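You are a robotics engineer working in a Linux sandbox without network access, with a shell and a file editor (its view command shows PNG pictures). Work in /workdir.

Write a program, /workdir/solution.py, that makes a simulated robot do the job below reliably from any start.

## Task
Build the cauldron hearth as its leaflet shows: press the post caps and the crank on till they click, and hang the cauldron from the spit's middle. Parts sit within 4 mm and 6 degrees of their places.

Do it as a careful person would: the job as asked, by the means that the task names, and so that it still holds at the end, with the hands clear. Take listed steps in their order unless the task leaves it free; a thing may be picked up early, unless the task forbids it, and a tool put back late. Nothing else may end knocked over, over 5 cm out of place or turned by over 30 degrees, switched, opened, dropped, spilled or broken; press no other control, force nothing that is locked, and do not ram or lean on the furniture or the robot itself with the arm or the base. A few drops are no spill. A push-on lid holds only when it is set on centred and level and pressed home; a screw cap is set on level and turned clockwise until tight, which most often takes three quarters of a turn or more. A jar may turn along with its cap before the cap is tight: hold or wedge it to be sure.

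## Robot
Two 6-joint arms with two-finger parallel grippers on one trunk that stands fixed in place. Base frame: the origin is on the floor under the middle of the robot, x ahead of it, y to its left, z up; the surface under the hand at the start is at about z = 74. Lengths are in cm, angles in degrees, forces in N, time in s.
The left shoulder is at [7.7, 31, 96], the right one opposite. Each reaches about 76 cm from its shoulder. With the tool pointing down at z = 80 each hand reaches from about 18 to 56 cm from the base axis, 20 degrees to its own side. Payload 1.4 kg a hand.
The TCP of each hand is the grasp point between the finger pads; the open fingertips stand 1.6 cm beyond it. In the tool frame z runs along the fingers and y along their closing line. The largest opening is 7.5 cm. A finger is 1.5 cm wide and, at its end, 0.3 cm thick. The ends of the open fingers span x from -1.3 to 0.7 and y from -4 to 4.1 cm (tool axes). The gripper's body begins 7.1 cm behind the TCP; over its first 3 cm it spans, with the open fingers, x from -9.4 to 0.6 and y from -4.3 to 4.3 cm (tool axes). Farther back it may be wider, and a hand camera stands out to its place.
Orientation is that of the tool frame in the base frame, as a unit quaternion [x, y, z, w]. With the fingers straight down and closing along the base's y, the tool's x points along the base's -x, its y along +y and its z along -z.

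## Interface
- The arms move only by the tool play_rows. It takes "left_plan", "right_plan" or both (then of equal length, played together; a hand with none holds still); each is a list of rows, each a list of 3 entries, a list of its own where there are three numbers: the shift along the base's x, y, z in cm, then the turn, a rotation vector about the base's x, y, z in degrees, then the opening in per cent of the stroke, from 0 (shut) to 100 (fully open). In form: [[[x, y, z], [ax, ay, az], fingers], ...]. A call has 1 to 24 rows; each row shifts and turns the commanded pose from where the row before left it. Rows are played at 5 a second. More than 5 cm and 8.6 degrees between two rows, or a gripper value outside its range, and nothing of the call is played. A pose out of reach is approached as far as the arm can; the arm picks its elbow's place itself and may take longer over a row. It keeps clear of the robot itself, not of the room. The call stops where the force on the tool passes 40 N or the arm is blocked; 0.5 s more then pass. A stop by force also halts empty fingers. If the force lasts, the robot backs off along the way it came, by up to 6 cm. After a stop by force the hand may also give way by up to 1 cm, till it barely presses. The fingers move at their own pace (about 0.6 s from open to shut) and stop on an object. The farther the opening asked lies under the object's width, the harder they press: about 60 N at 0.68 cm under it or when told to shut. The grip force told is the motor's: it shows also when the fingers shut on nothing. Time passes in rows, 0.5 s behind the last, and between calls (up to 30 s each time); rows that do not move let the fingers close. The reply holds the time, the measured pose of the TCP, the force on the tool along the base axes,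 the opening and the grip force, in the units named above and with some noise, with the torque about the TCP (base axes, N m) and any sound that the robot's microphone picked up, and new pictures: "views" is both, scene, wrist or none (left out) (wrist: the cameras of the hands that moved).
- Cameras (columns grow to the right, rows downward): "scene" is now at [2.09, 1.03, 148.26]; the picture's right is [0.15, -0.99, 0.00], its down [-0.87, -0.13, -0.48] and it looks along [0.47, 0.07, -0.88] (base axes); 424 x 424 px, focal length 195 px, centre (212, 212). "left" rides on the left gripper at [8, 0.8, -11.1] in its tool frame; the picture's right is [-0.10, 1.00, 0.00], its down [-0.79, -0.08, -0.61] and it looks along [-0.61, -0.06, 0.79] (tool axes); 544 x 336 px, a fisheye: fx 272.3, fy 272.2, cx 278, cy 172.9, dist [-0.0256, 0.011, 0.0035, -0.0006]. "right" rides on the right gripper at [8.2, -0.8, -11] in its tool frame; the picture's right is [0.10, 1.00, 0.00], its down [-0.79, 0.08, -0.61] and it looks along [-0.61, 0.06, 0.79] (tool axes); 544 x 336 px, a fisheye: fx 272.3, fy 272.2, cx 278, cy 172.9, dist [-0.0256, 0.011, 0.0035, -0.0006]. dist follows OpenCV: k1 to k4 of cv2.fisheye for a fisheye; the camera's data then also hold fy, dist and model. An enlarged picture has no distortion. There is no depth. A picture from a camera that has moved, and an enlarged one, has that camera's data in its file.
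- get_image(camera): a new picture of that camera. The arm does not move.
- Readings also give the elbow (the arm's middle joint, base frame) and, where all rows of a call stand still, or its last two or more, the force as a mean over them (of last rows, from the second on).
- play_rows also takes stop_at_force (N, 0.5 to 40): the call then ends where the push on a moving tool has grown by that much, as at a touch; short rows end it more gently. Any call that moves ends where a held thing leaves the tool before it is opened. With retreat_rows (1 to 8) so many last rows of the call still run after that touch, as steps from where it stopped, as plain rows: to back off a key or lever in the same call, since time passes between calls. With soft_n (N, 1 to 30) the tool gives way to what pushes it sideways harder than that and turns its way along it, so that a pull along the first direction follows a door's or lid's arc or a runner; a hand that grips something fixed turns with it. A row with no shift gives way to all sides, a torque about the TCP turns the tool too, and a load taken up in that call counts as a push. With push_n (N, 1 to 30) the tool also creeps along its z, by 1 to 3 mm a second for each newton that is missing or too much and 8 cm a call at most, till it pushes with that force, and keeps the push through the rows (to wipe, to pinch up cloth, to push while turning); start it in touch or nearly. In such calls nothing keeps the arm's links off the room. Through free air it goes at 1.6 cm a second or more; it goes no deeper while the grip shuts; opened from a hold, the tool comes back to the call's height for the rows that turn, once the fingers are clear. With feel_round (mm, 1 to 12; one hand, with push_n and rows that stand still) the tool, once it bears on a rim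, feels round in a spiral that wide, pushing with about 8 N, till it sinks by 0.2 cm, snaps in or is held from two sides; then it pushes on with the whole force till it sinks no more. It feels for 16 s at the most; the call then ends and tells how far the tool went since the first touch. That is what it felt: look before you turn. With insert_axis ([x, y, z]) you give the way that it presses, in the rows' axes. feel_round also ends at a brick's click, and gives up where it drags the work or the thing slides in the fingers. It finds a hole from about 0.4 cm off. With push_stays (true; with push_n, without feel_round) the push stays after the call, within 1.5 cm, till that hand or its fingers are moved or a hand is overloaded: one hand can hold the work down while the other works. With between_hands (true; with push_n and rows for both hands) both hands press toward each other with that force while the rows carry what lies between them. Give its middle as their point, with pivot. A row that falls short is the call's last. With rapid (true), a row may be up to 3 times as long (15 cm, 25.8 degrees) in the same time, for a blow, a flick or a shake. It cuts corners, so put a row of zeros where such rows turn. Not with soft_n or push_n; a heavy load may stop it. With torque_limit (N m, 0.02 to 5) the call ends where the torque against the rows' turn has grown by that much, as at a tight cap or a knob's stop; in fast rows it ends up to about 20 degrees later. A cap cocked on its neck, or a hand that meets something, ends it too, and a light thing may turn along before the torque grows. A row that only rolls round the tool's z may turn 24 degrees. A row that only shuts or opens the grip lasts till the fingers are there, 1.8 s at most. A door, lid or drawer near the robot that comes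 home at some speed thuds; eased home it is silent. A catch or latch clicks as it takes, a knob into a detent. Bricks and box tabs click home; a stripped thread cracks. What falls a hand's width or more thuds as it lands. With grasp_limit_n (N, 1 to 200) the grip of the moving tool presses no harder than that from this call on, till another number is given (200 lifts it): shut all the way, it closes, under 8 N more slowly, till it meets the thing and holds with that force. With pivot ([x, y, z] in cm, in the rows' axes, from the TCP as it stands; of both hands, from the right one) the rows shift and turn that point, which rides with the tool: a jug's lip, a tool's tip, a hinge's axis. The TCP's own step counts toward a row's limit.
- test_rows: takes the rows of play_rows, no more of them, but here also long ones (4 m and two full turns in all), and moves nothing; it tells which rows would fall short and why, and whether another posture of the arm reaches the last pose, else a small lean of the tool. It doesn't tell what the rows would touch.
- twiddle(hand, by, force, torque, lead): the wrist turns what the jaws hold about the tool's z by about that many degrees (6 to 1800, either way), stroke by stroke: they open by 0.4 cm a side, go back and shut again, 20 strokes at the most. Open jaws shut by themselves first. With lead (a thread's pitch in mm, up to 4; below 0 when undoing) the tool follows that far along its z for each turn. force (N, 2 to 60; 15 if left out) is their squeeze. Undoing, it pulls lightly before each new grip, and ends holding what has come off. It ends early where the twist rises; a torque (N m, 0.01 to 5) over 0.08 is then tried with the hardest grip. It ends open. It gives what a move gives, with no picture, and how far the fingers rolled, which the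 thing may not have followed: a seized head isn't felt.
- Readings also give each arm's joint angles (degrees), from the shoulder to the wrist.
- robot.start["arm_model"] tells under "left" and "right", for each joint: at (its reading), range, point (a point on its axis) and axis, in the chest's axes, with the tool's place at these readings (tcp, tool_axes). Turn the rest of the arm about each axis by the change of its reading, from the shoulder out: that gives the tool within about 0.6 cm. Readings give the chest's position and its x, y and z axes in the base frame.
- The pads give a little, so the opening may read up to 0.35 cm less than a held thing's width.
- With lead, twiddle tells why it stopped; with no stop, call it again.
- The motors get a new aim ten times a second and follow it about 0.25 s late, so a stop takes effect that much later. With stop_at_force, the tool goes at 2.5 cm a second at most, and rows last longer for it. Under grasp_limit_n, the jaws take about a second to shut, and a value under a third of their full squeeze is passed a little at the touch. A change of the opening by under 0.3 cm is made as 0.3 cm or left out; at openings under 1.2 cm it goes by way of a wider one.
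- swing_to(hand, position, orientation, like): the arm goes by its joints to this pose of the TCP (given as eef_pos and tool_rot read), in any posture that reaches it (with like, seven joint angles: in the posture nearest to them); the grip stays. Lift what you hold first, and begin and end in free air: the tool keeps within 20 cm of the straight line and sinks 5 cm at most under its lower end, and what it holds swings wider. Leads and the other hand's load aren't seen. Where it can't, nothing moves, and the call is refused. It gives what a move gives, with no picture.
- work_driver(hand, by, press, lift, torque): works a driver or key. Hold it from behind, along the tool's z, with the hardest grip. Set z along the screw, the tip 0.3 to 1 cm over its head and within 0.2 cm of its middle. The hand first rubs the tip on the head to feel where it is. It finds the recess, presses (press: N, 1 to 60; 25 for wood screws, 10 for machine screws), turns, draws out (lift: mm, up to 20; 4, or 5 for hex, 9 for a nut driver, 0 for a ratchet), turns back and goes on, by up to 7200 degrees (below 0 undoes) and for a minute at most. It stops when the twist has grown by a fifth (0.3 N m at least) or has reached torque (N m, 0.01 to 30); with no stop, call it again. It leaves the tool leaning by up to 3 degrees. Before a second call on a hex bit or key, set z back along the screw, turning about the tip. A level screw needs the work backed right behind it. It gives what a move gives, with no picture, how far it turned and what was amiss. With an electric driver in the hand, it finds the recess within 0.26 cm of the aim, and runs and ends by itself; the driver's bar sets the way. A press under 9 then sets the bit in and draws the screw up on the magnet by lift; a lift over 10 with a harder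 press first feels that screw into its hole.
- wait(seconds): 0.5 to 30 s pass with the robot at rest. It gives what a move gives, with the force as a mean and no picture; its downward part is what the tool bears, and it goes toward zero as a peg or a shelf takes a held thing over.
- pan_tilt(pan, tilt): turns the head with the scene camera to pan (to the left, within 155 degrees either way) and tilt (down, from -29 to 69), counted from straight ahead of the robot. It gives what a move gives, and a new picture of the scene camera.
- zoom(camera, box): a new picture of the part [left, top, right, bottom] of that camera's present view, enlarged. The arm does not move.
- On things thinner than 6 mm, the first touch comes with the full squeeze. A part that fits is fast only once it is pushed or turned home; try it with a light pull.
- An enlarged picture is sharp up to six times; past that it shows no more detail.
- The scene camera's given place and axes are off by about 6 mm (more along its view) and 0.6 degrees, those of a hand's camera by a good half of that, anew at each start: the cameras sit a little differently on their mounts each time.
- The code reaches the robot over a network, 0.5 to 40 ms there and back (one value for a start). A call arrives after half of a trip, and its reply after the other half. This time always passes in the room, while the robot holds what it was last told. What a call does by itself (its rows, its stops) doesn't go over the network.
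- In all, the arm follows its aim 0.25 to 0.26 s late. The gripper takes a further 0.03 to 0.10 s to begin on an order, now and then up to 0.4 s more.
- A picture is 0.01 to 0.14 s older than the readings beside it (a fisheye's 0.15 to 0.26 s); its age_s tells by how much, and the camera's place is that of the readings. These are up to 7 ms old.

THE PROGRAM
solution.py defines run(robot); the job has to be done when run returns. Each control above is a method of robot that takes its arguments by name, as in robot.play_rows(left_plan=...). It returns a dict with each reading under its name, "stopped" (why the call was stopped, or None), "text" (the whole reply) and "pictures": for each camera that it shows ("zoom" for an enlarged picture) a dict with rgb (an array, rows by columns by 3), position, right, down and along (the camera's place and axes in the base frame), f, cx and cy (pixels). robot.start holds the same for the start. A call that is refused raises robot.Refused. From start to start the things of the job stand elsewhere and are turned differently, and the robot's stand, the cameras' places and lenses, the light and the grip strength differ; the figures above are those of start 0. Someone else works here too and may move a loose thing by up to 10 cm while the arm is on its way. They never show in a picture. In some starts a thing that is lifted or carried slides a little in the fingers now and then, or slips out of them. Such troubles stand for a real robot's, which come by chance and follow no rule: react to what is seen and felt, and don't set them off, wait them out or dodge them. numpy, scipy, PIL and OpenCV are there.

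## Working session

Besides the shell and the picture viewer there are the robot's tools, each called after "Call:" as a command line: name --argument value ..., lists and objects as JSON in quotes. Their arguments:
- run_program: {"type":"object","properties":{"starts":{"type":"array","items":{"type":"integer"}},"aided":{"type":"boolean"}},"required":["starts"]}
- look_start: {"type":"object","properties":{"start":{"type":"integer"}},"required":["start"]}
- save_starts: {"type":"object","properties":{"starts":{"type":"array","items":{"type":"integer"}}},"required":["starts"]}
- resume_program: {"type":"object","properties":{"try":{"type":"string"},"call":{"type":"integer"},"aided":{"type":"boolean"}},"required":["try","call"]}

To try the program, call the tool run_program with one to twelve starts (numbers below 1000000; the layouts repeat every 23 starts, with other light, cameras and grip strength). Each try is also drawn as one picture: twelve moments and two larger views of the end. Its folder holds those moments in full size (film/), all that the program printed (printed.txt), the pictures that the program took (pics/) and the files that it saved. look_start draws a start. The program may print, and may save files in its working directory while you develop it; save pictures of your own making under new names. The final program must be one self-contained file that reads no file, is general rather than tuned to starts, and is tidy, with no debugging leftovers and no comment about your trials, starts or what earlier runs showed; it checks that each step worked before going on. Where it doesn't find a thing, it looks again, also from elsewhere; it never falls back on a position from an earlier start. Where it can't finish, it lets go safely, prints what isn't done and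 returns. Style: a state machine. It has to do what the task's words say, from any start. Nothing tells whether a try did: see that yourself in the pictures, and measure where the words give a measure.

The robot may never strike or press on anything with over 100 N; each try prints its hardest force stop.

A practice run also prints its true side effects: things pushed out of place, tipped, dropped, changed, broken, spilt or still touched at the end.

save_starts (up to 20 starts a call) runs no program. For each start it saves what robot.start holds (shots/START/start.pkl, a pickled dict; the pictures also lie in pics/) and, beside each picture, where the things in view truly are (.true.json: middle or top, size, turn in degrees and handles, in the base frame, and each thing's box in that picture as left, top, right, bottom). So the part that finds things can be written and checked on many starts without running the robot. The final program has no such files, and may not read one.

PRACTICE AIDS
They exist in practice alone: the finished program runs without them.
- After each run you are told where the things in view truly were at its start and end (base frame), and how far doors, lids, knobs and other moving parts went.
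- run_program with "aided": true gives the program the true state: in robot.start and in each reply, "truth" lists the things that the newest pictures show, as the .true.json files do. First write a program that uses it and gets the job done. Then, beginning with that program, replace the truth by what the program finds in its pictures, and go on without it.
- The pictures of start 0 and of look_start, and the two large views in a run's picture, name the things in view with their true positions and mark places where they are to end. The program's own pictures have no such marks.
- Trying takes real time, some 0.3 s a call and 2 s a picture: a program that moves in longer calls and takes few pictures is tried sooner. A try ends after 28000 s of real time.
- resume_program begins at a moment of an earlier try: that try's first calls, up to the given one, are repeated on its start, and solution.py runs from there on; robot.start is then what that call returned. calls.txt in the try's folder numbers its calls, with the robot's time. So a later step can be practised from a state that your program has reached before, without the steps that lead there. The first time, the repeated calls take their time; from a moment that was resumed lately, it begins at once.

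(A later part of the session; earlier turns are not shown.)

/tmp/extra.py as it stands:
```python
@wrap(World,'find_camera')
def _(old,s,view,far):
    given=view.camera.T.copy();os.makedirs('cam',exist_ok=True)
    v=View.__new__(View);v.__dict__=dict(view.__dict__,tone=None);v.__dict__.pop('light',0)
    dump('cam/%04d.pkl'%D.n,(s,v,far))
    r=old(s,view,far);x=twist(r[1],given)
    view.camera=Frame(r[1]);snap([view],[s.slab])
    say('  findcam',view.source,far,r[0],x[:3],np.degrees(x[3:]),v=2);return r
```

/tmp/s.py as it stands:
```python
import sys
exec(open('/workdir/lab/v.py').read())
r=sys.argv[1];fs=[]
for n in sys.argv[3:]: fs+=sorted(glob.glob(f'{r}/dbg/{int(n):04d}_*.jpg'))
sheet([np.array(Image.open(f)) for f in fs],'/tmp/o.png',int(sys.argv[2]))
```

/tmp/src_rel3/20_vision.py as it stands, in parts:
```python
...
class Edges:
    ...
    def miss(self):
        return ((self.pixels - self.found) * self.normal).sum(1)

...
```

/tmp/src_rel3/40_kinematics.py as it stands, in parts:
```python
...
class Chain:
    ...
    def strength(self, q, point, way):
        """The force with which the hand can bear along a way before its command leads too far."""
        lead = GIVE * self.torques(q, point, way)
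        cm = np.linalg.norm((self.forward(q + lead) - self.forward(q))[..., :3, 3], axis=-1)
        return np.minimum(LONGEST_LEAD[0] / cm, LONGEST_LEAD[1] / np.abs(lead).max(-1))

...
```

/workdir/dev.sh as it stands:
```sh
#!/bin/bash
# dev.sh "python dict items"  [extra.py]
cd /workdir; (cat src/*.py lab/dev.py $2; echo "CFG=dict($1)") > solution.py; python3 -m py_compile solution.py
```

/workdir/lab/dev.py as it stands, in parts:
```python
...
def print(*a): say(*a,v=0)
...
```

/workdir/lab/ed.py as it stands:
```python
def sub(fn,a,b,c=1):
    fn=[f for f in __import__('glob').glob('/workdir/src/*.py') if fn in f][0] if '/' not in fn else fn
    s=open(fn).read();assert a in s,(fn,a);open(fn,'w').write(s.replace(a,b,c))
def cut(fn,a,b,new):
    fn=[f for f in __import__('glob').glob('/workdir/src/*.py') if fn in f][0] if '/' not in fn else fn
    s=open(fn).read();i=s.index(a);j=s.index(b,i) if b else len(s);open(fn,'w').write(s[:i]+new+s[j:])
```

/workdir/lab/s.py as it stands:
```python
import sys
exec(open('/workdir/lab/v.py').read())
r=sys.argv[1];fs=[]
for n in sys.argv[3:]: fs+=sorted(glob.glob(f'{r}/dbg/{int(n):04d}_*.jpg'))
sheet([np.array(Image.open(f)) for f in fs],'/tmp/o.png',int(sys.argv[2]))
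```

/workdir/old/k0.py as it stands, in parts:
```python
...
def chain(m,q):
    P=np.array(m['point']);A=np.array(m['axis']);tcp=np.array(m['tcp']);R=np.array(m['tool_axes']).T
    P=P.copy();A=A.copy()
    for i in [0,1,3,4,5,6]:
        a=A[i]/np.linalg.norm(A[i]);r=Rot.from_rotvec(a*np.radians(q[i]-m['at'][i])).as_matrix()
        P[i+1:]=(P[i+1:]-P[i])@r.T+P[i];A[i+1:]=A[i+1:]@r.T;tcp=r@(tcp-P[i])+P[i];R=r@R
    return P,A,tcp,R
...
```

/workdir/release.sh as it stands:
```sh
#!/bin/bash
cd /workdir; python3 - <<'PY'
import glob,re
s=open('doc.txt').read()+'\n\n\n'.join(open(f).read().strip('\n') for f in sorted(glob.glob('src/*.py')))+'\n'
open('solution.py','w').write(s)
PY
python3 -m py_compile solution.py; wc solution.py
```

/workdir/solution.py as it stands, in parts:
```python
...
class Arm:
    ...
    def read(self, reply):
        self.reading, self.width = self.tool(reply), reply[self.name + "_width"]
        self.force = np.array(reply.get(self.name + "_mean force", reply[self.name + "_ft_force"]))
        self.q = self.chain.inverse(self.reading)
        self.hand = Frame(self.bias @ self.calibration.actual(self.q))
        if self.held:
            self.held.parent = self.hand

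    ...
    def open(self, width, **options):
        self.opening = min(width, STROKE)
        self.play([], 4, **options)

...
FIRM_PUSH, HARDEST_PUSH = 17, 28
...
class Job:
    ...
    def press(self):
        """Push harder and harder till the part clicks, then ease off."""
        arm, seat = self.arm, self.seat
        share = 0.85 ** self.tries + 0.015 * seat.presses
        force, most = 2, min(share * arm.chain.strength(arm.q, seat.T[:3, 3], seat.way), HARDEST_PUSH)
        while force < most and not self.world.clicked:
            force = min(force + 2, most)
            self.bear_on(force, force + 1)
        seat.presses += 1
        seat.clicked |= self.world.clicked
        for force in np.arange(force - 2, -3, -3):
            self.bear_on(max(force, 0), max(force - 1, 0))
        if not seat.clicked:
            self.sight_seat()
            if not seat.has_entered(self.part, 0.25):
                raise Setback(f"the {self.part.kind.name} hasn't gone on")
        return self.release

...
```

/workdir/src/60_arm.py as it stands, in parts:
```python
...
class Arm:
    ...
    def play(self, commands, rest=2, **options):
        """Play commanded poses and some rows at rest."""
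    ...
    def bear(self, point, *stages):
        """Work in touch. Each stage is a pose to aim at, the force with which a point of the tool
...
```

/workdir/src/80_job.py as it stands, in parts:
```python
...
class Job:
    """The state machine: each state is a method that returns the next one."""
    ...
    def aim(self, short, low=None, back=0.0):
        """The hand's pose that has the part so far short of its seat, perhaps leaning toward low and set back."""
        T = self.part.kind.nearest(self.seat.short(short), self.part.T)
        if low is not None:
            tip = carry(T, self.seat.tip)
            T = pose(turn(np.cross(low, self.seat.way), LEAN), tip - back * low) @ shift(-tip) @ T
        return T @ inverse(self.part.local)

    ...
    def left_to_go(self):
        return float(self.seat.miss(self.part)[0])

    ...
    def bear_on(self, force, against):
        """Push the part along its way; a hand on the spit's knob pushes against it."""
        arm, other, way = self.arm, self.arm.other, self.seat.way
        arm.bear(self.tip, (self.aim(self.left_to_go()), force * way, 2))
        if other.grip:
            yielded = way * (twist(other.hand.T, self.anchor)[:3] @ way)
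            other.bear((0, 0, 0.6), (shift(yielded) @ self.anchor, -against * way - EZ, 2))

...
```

```bash
cd /workdir && cat > /tmp/x1.py <<'E'

def _press(s):
    arm,seat=s.arm,s.seat
    most=arm.chain.strength(arm.q,seat.T[:3,3],seat.way);print('strength',most)
    for k,hold in ((1.0,1),(1.15,1),(1.3,1),(1.3,2),(1.45,1),(1.45,2)):
        try:
            f=float(np.linalg.norm(arm.effort))
            while f<.8*most:
                f=min(f+3,.8*most);s.bear_on(f,f)
                if f>=.8*most-1e-6: break
            T=s.aim(s.left_to_go())
            arm.bear(s.tip,(T,k*most*seat.way,2),(T,k*most*seat.way,hold),(T,.8*most*seat.way,1))
            print('jab',k,hold,'clicked',s.world.clicked,arm.force)
        except Setback as e:
            print('jab',k,hold,'STOP',str(e)[:60],s.world.clicked,arm.force);arm.play([],3);print('  then',arm.force,seat.miss(s.part))
    for force in np.arange(float(np.linalg.norm(arm.effort))-2,-3,-3): s.bear_on(max(force,0),0)
    return None
_press.__name__='press';Job.press=_press
E
./dev.sh "v=0,resume='/workdir/runs/060_start222/ck/0614_push.pkl'" /tmp/x1.py
```

```text
(no output)
```

Call:
resume_program --try "060_start222" --call 614

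```text
start 222: the program ran to its end; ended at 1011 s after 16 calls; force stops 0; side effects: hs cap0 is still touched; picture: runs/062_start222/film.png
truly, at the start (base frame, cm): flame light middle [39.2, 29.9, 76.8], turned -166.0 degrees; fire ring middle [44.4, 43.0, 75.6], turned 83.0 degrees; forked post middle [61.1, 42.0, 83.0], turned -90.0 degrees; forked post middle [61.1, 36.2, 83.0], turned 0.0 degrees; spit bar middle [49.8, -18.0, 76.5], turned -90.0 degrees; big spit gear middle [60.3, -11.9, 77.4], turned 180.0 degrees; little spit gear middle [60.3, -6.4, 76.6], turned 180.0 degrees; hook cauldron middle [55.1, 29.7, 79.9], turned 43.0 degrees; fire log middle [39.5, 21.5, 75.6], turned 178.0 degrees; fire log middle [39.5, 12.0, 75.6], turned 178.0 degrees; fire log middle [39.5, 2.5, 75.6], turned 178.0 degrees; little pumpkin middle [44.0, -6.5, 77.2], turned -123.0 degrees; little toadstool middle [37.8, -11.5, 77.4], turned -177.0 degrees; post cap middle [61.1, 48.1, 74.8], turned -102.0 degrees; post cap middle [44.4, 29.5, 76.0], turned -108.0 degrees; spit crank middle [52.2, -9.0, 75.7], turned 0.0 degrees
truly, at the end (base frame, cm): flame light middle [56.0, 12.0, 78.4], turned 147.0 degrees; fire ring middle [56.0, 11.9, 77.8], turned 90.0 degrees; forked post middle [56.1, 4.5, 83.6], turned -90.0 degrees; forked post middle [56.1, 19.5, 83.6], turned -90.0 degrees; spit bar middle [56.1, 11.5, 90.1], turned 0.0 degrees; big spit gear middle [60.3, -11.9, 77.4], turned 180.0 degrees; little spit gear middle [60.3, -6.4, 76.6], turned 180.0 degrees; hook cauldron middle [39.8, 6.3, 79.9], turned 18.0 degrees; fire log middle [49.6, 18.5, 77.8], turned 1.0 degrees; fire log middle [48.1, 18.5, 77.8], turned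 0.0 degrees; fire log middle [48.9, 18.5, 78.9], turned 94.0 degrees; little pumpkin middle [48.9, 3.0, 77.8], turned -113.0 degrees; little toadstool middle [48.5, 9.0, 78.0], turned -120.0 degrees; post cap middle [56.1, 4.5, 91.9], turned -90.0 degrees; post cap middle [56.1, 19.5, 91.9], turned -90.0 degrees; spit crank middle [52.2, -9.0, 75.7], turned 0.0 degrees
617 strength 12.48
621 jab 1.00 1 clicked False [-0.91 -0.7 8.48]
622 jab 1.15 1 clicked False [-1.46 -1.21 8.34]
623 jab 1.30 1 clicked True [-1.55 -0.45 9.45]
624 jab 1.30 2 clicked True [-0.99 -0.09 9.9]
625 jab 1.45 1 clicked True [-1.6 -1.12 7.76]
626 jab 1.45 2 clicked True [-1.47 -0.85 8.74]
```

```bash
cd /workdir && awk '$1>=690 && $1<=778' runs/060_start222/full.txt | grep -v "guess\| at \[" | cut -c1-140; grep -n "little gear" runs/060_start222/full.txt | head -3; python3 lab/s.py runs/060_start222 4 $(ls runs/060_start222/dbg | awk -F_ '$1+0>=698 && $1+0<=750{print $1+0}' | uniq | head -12)
```

```text
690 - insert 8s
694 - push 6s
697 - release 2s
698 see big gear [0.94 0.85 0.96] h 0.04 p 0.04 0.0
698 miss [0. 0.06 0.22]
698 placed big gear miss [0. 0.06 0.22] true off 713s
698 - choose 0s
698 plan little gear left w 0.79 pad [1.1 0. 0.] z [0.8 0. -0.6] off 3.00
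704 see little gear [0. 0.89] h 0.02 p 0.01 1.0
706 see little gear [0. 0.89] h 0.03 p 0.01 0.5
712 - pick 27s
713 see little gear [0. 0.73] h 0.01 p 0.01 0.1
713 - carry 4s
715 see little gear [0. 0.72] h 0.00 p 0.07 1.1
718 see little gear [0.37 0.31] h 0.05 p 0.06 0.5
719 see little gear [0.33 0.35] h 0.06 p 0.03 0.4
719 setback: the little gear isn't where it was
721 - recover 1s
722 see little gear [0. 0.67] h 0.00 p 0.01 0.5
722 - carry 3s
725 see little gear [0. 0.64] h 0.00 p 0.05 0.7
728 see little gear [0.92 0.36] h 0.22 p 0.12 1.1
729 see little gear [0.95 0.4] h 0.06 p 0.10 0.5
729 setback: the little gear isn't where it was
731 - recover 1s
732 see little gear [0. 0.64] h 0.00 p 0.01 0.1
735 see little gear [0.98 0.64] h 0.08 p 0.06 0.4
740 - set_down 82s
744 inspect little gear 0.90 [0.71 0.72] [38. 22.9 76.8]
744 - choose 10s
744 plan little gear left w 3.43 pad [-0.3 0. 0.5] z [-0.1 -0.3 -1.] off 4.50
747 see little gear [0. 0.92] h 0.00 p 0.00 0.2
749 see little gear [0. 0.91] h 0.07 p 0.05 0.1
754 - pick 18s
755 see little gear [0.72 0.92] h 0.08 p 0.03 0.0
757 - carry 12s
758 see little gear [0. 0.9 0.98 0. ] h 0.07 p 0.01 0.1
760 see little gear [0. 0.9 0.98 0.29] h 0.04 p 0.01 0.0
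765 see little gear [0. 0.9 0.96 0.97] h 0.09 p 0.02 0.0
771 - insert 13s
774 - push 5s
777 - release 4s
778 see little gear [0. 0.97 0.83] h 0.05 p 0.04 0.5
778 miss [0.02 0.05 0.21]
778 placed little gear miss [0.02 0.05 0.21] true off 912s
778 - choose 0s
778 plan crank right w 1.60 pad [2.8 -0.3 -3.] z [-0. 0.5 -0.9] off 3.00
560:698 plan little gear left w 0.79 pad [1.1 0. 0.] z [0.8 0. -0.6] off 3.00
561:704 see little gear [0. 0.89] h 0.02 p 0.01 1.0
562:706 see little gear [0. 0.89] h 0.03 p 0.01 0.5
```

View /tmp/o.png

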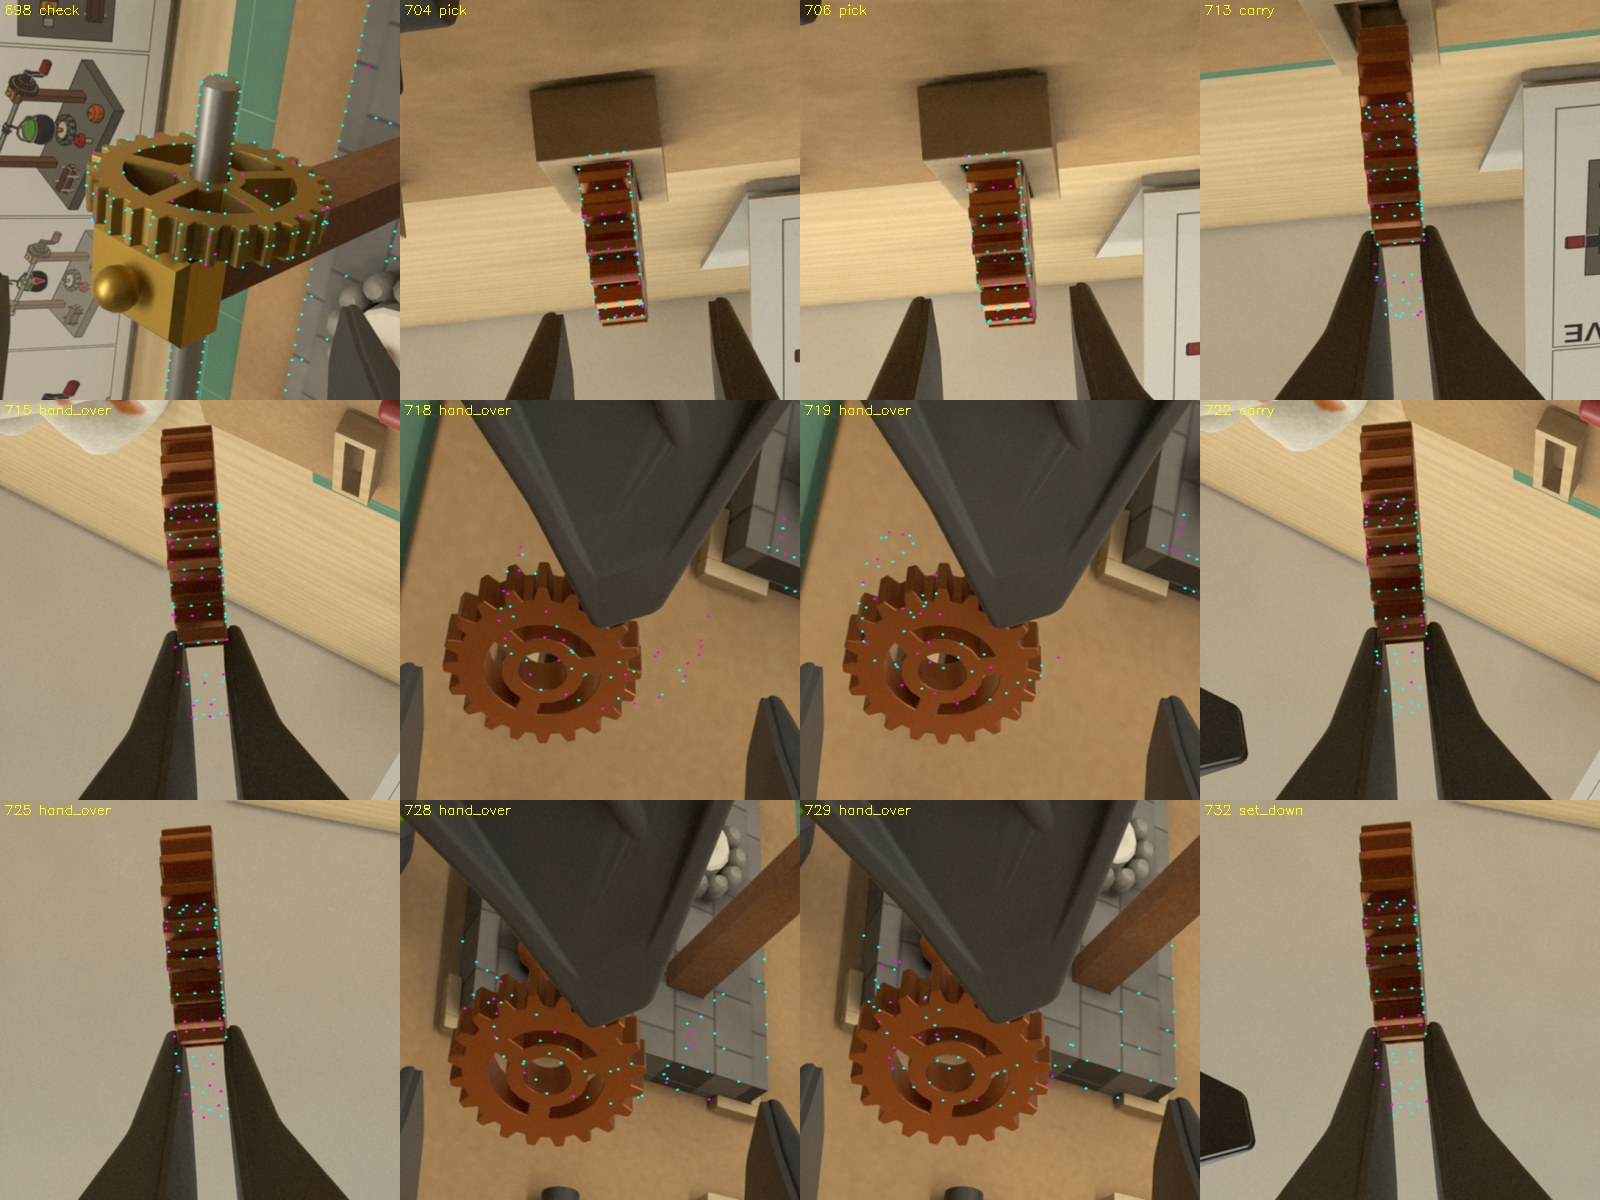

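```bash
cd /workdir && python3 - <<'E'
exec(open('/workdir/lab/ed.py').read())
sub('80_','''        """Push harder and harder till the part clicks, then ease off."""
        arm, seat = self.arm, self.seat
        share = 0.85 ** self.tries + 0.015 * seat.presses
        force, most = 2, min(share * arm.chain.strength(arm.q, seat.T[:3, 3], seat.way), HARDEST_PUSH)
        while force < most and not self.world.clicked:
            force = min(force + 2, most)
            self.bear_on(force, force + 1)
''','''        """Push harder and harder till the part clicks, then ease off.

        Where the table bears the push, the arm gives in short shoves what it can't keep up."""
        arm, seat = self.arm, self.seat
        strength = (0.85 ** self.tries + 0.015 * seat.presses) * arm.chain.strength(arm.q, seat.T[:3, 3], seat.way)
        lasting, brief = (min(share * strength, HARDEST_PUSH) for share in ((1, 1) if arm.other.grip else (0.9, 1.6)))
        force = 2
        while force < lasting and not self.world.clicked:
            force = min(force + 2, lasting)
            self.bear_on(force, force + 1)
        for shove in np.arange(force + 2, brief, 2):
            if not self.world.clicked:
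                T = self.aim(self.left_to_go())
                arm.bear(self.tip, (T, shove * seat.way, 2), (T, shove * seat.way, 1), (T, force * seat.way, 1))
''')
E
./release.sh && python3 lab/unused.py; awk 'length>125' solution.py | wc -l; diff old/release_5.py solution.py; python3 -c "
for n in list(range(211,220))+[223,224]+list(range(226,256)): print(n,n%23,end='; ')"
```

```text
  3181  19504 157928 solution.py
local awry {'part'}
long lines []
0
833c833,839
<     def grips_at(self, pinches):
---
>     @cached_property
>     def makeshifts(self):
>         """Grips that take the part askew."""
>         return self.grips_at([(point, askew, width, drawback) for point, line, width, drawback in self.pinches
>                               for askew in circle(0.4, 1, 4 if self.round else 8) @ turn_onto(EZ, line).T], 0.7)
> 
>     def grips_at(self, pinches, excess=0.0):
835c841
<         grips = [(pose(turn_onto(EY, line), point) @ roll @ shift(0, 0, -pad), width, drawback + shallow)
---
>         grips = [(pose(turn_onto(EY, line), point) @ roll @ shift(0, 0, -pad), width + excess, drawback + shallow)
837c843
<         return Grips(self, *map(np.array, zip(*grips))).workable()
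---
>         return Grips(self, *map(np.array, zip(*grips)), excess).workable()
1593c1599,1601
<     """Ways to hold a part: for each the tool's pose in the part's frame, once for every twin of the part."""
---
>     """Ways to hold a part: for each the tool's pose in the part's frame, once for every twin of the part.
> 
>     excess is the share of their widths that is lost if the part turns into line with the fingers."""
1595,1596c1603,1604
<     def __init__(self, kind, poses, widths, drawbacks):
<         self.kind, self.widths, self.drawbacks = kind, widths, drawbacks
---
>     def __init__(self, kind, poses, widths, drawbacks, excess=0.0):
>         self.kind, self.widths, self.drawbacks, self.excess = kind, widths, drawbacks, excess
1614c1622
<         return Grips(self.kind, self.poses[keep, 0], self.widths[keep], self.drawbacks[keep])
---
>         return Grips(self.kind, self.poses[keep, 0], self.widths[keep], self.drawbacks[keep], self.excess)
1910c1918
<     def shut(self):
---
>     def shut(self, width):
1914c1922
<                 self.open(self.grip[0] + TAKE_SLACK + 0.2)
---
>                 self.open(width + TAKE_SLACK + 0.2)
1918c1926
<             if self.width < self.grip[0] + 0.3:
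---
>             if self.width < width + 0.3:
2327c2335
< def pick_costs(arm, part, lenient=False, but=(), also=()):
---
> def pick_costs(arm, part, lenient=False, but=(), also=(), grips=None):
2329c2337
<     grips, lift = part.kind.grips, [shift(0, 0, h) @ part.T for h in (0, 1.5, 3)]
---
>     grips, lift = grips or part.kind.grips, [shift(0, 0, h) @ part.T for h in (0, 1.5, 3)]
2369a2378,2385
> def plan_makeshift(arms, part):
>     """The arm, the grip askew and its twin with which to take a part up to lay it elsewhere; None if there are none."""
>     grips = part.kind.makeshifts
>     lay_costs = np.minimum(grips.lay_costs, 8)[:, None]
>     cost, plan = cheapest({arm: pick_costs(arm, part, True, grips=grips) + lay_costs for arm in arms})
>     return plan if np.isfinite(cost) else None
> 
> 
2681,2682c2697,2698
<             arm.grip = (width, (inverse(outside) @ arm.hand.T)[2, 3])
<         if not arm.shut():
---
>             arm.grip = (width - grips.excess, (inverse(outside) @ arm.hand.T)[2, 3])
>         if not arm.shut(width):
2734,2735c2750
<             part.sure = False
<             raise Setback(f"no grip suits the {part.kind.name}")
---
>             return self.make_shift
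2751a2767,2784
>         self.take_up(arm, self.part.kind.grips, k, twin)
>         return self.set_down
> 
>     def make_shift(self):
>         """No grip suits the part as it lies: take it askew, to lay it in a better place."""
>         part, plan = self.part, plan_makeshift(self.arms, self.part)
>         if plan is None:
>             part.sure = False
>             raise Setback(f"no grip suits the {part.kind.name}")
>         arm, k, twin = plan
>         self.seat.setbacks += 1
>         self.take_up(arm, part.kind.makeshifts, k, twin)
>         pads = carry(arm.hand.T, (0, 0, 0.7))
>         arm.sees([part], guesses=[pose(turn(EZ, a), pads) @ shift(-pads) @ part.T for a in (0, 11, -11, 22, -22)])
>         return self.set_down
> 
>     def take_up(self, arm, grips, k, twin):
>         """Grip and lift a part that is only to be laid down again."""
2753c2786
<         self.take(arm, self.part.kind.grips, k, twin)
---
>         self.take(arm, grips, k, twin)
2756d2788
<         return self.set_down
2952c2984,2986
<         """Push harder and harder till the part clicks, then ease off."""
---
>         """Push harder and harder till the part clicks, then ease off.
> 
>         Where the table bears the push, the arm gives in short shoves what it can't keep up."""
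2954,2957c2988,2992
<         share = 0.85 ** self.tries + 0.015 * seat.presses
<         force, most = 2, min(share * arm.chain.strength(arm.q, seat.T[:3, 3], seat.way), HARDEST_PUSH)
<         while force < most and not self.world.clicked:
<             force = min(force + 2, most)
---
>         strength = (0.85 ** self.tries + 0.015 * seat.presses) * arm.chain.strength(arm.q, seat.T[:3, 3], seat.way)
>         lasting, brief = (min(share * strength, HARDEST_PUSH) for share in ((1, 1) if arm.other.grip else (0.9, 1.6)))
>         force = 2
>         while force < lasting and not self.world.clicked:
>             force = min(force + 2, lasting)
2958a2994,2997
>         for shove in np.arange(force + 2, brief, 2):
>             if not self.world.clicked:
>                 T = self.aim(self.left_to_go())
>                 arm.bear(self.tip, (T, shove * seat.way, 2), (T, shove * seat.way, 1), (T, force * seat.way, 1))
211 4; 212 5; 213 6; 214 7; 215 8; 216 9; 217 10; 218 11; 219 12; 223 16; 224 17; 226 19; 227 20; 228 21; 229 22; 230 0; 231 1; 232 2; 233 3; 234 4; 235 5; 236 6; 237 7; 238 8; 239 9; 240 10; 241 11; 242 12; 243 13; 244 14; 245 15; 246 16; 247 17; 248 18; 249 19; 250 20; 251 21; 252 22; 253 0; 254 1; 255 2; 
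```

```bash
cd /workdir && python3 - <<'E'
exec(open('/workdir/lab/ed.py').read())
sub('55_','excess is the share of their widths that is lost if the part turns into line with the fingers.','excess is by how much their widths shrink if the part turns into line with the fingers.')
E
./release.sh && cp solution.py old/release_6.py && cat doc.txt
```

```text
  3181  19502 157921 solution.py
"""Builds the cauldron hearth in the order of its leaflet.

The head's camera finds the slab and the loose parts; each hand's camera then learns, from views of the slab,
how far its arm's readings are off. Every part is found by fitting its shape to colours and edges,
taken with a grip that also suits its seat, brought there under the camera's eye, pushed home (the caps and
the crank till they click) and looked at once it is let go. Class Job is the state machine.
Lengths are in cm, angles in degrees, forces in N; poses are 4 x 4 matrices.
"""
```

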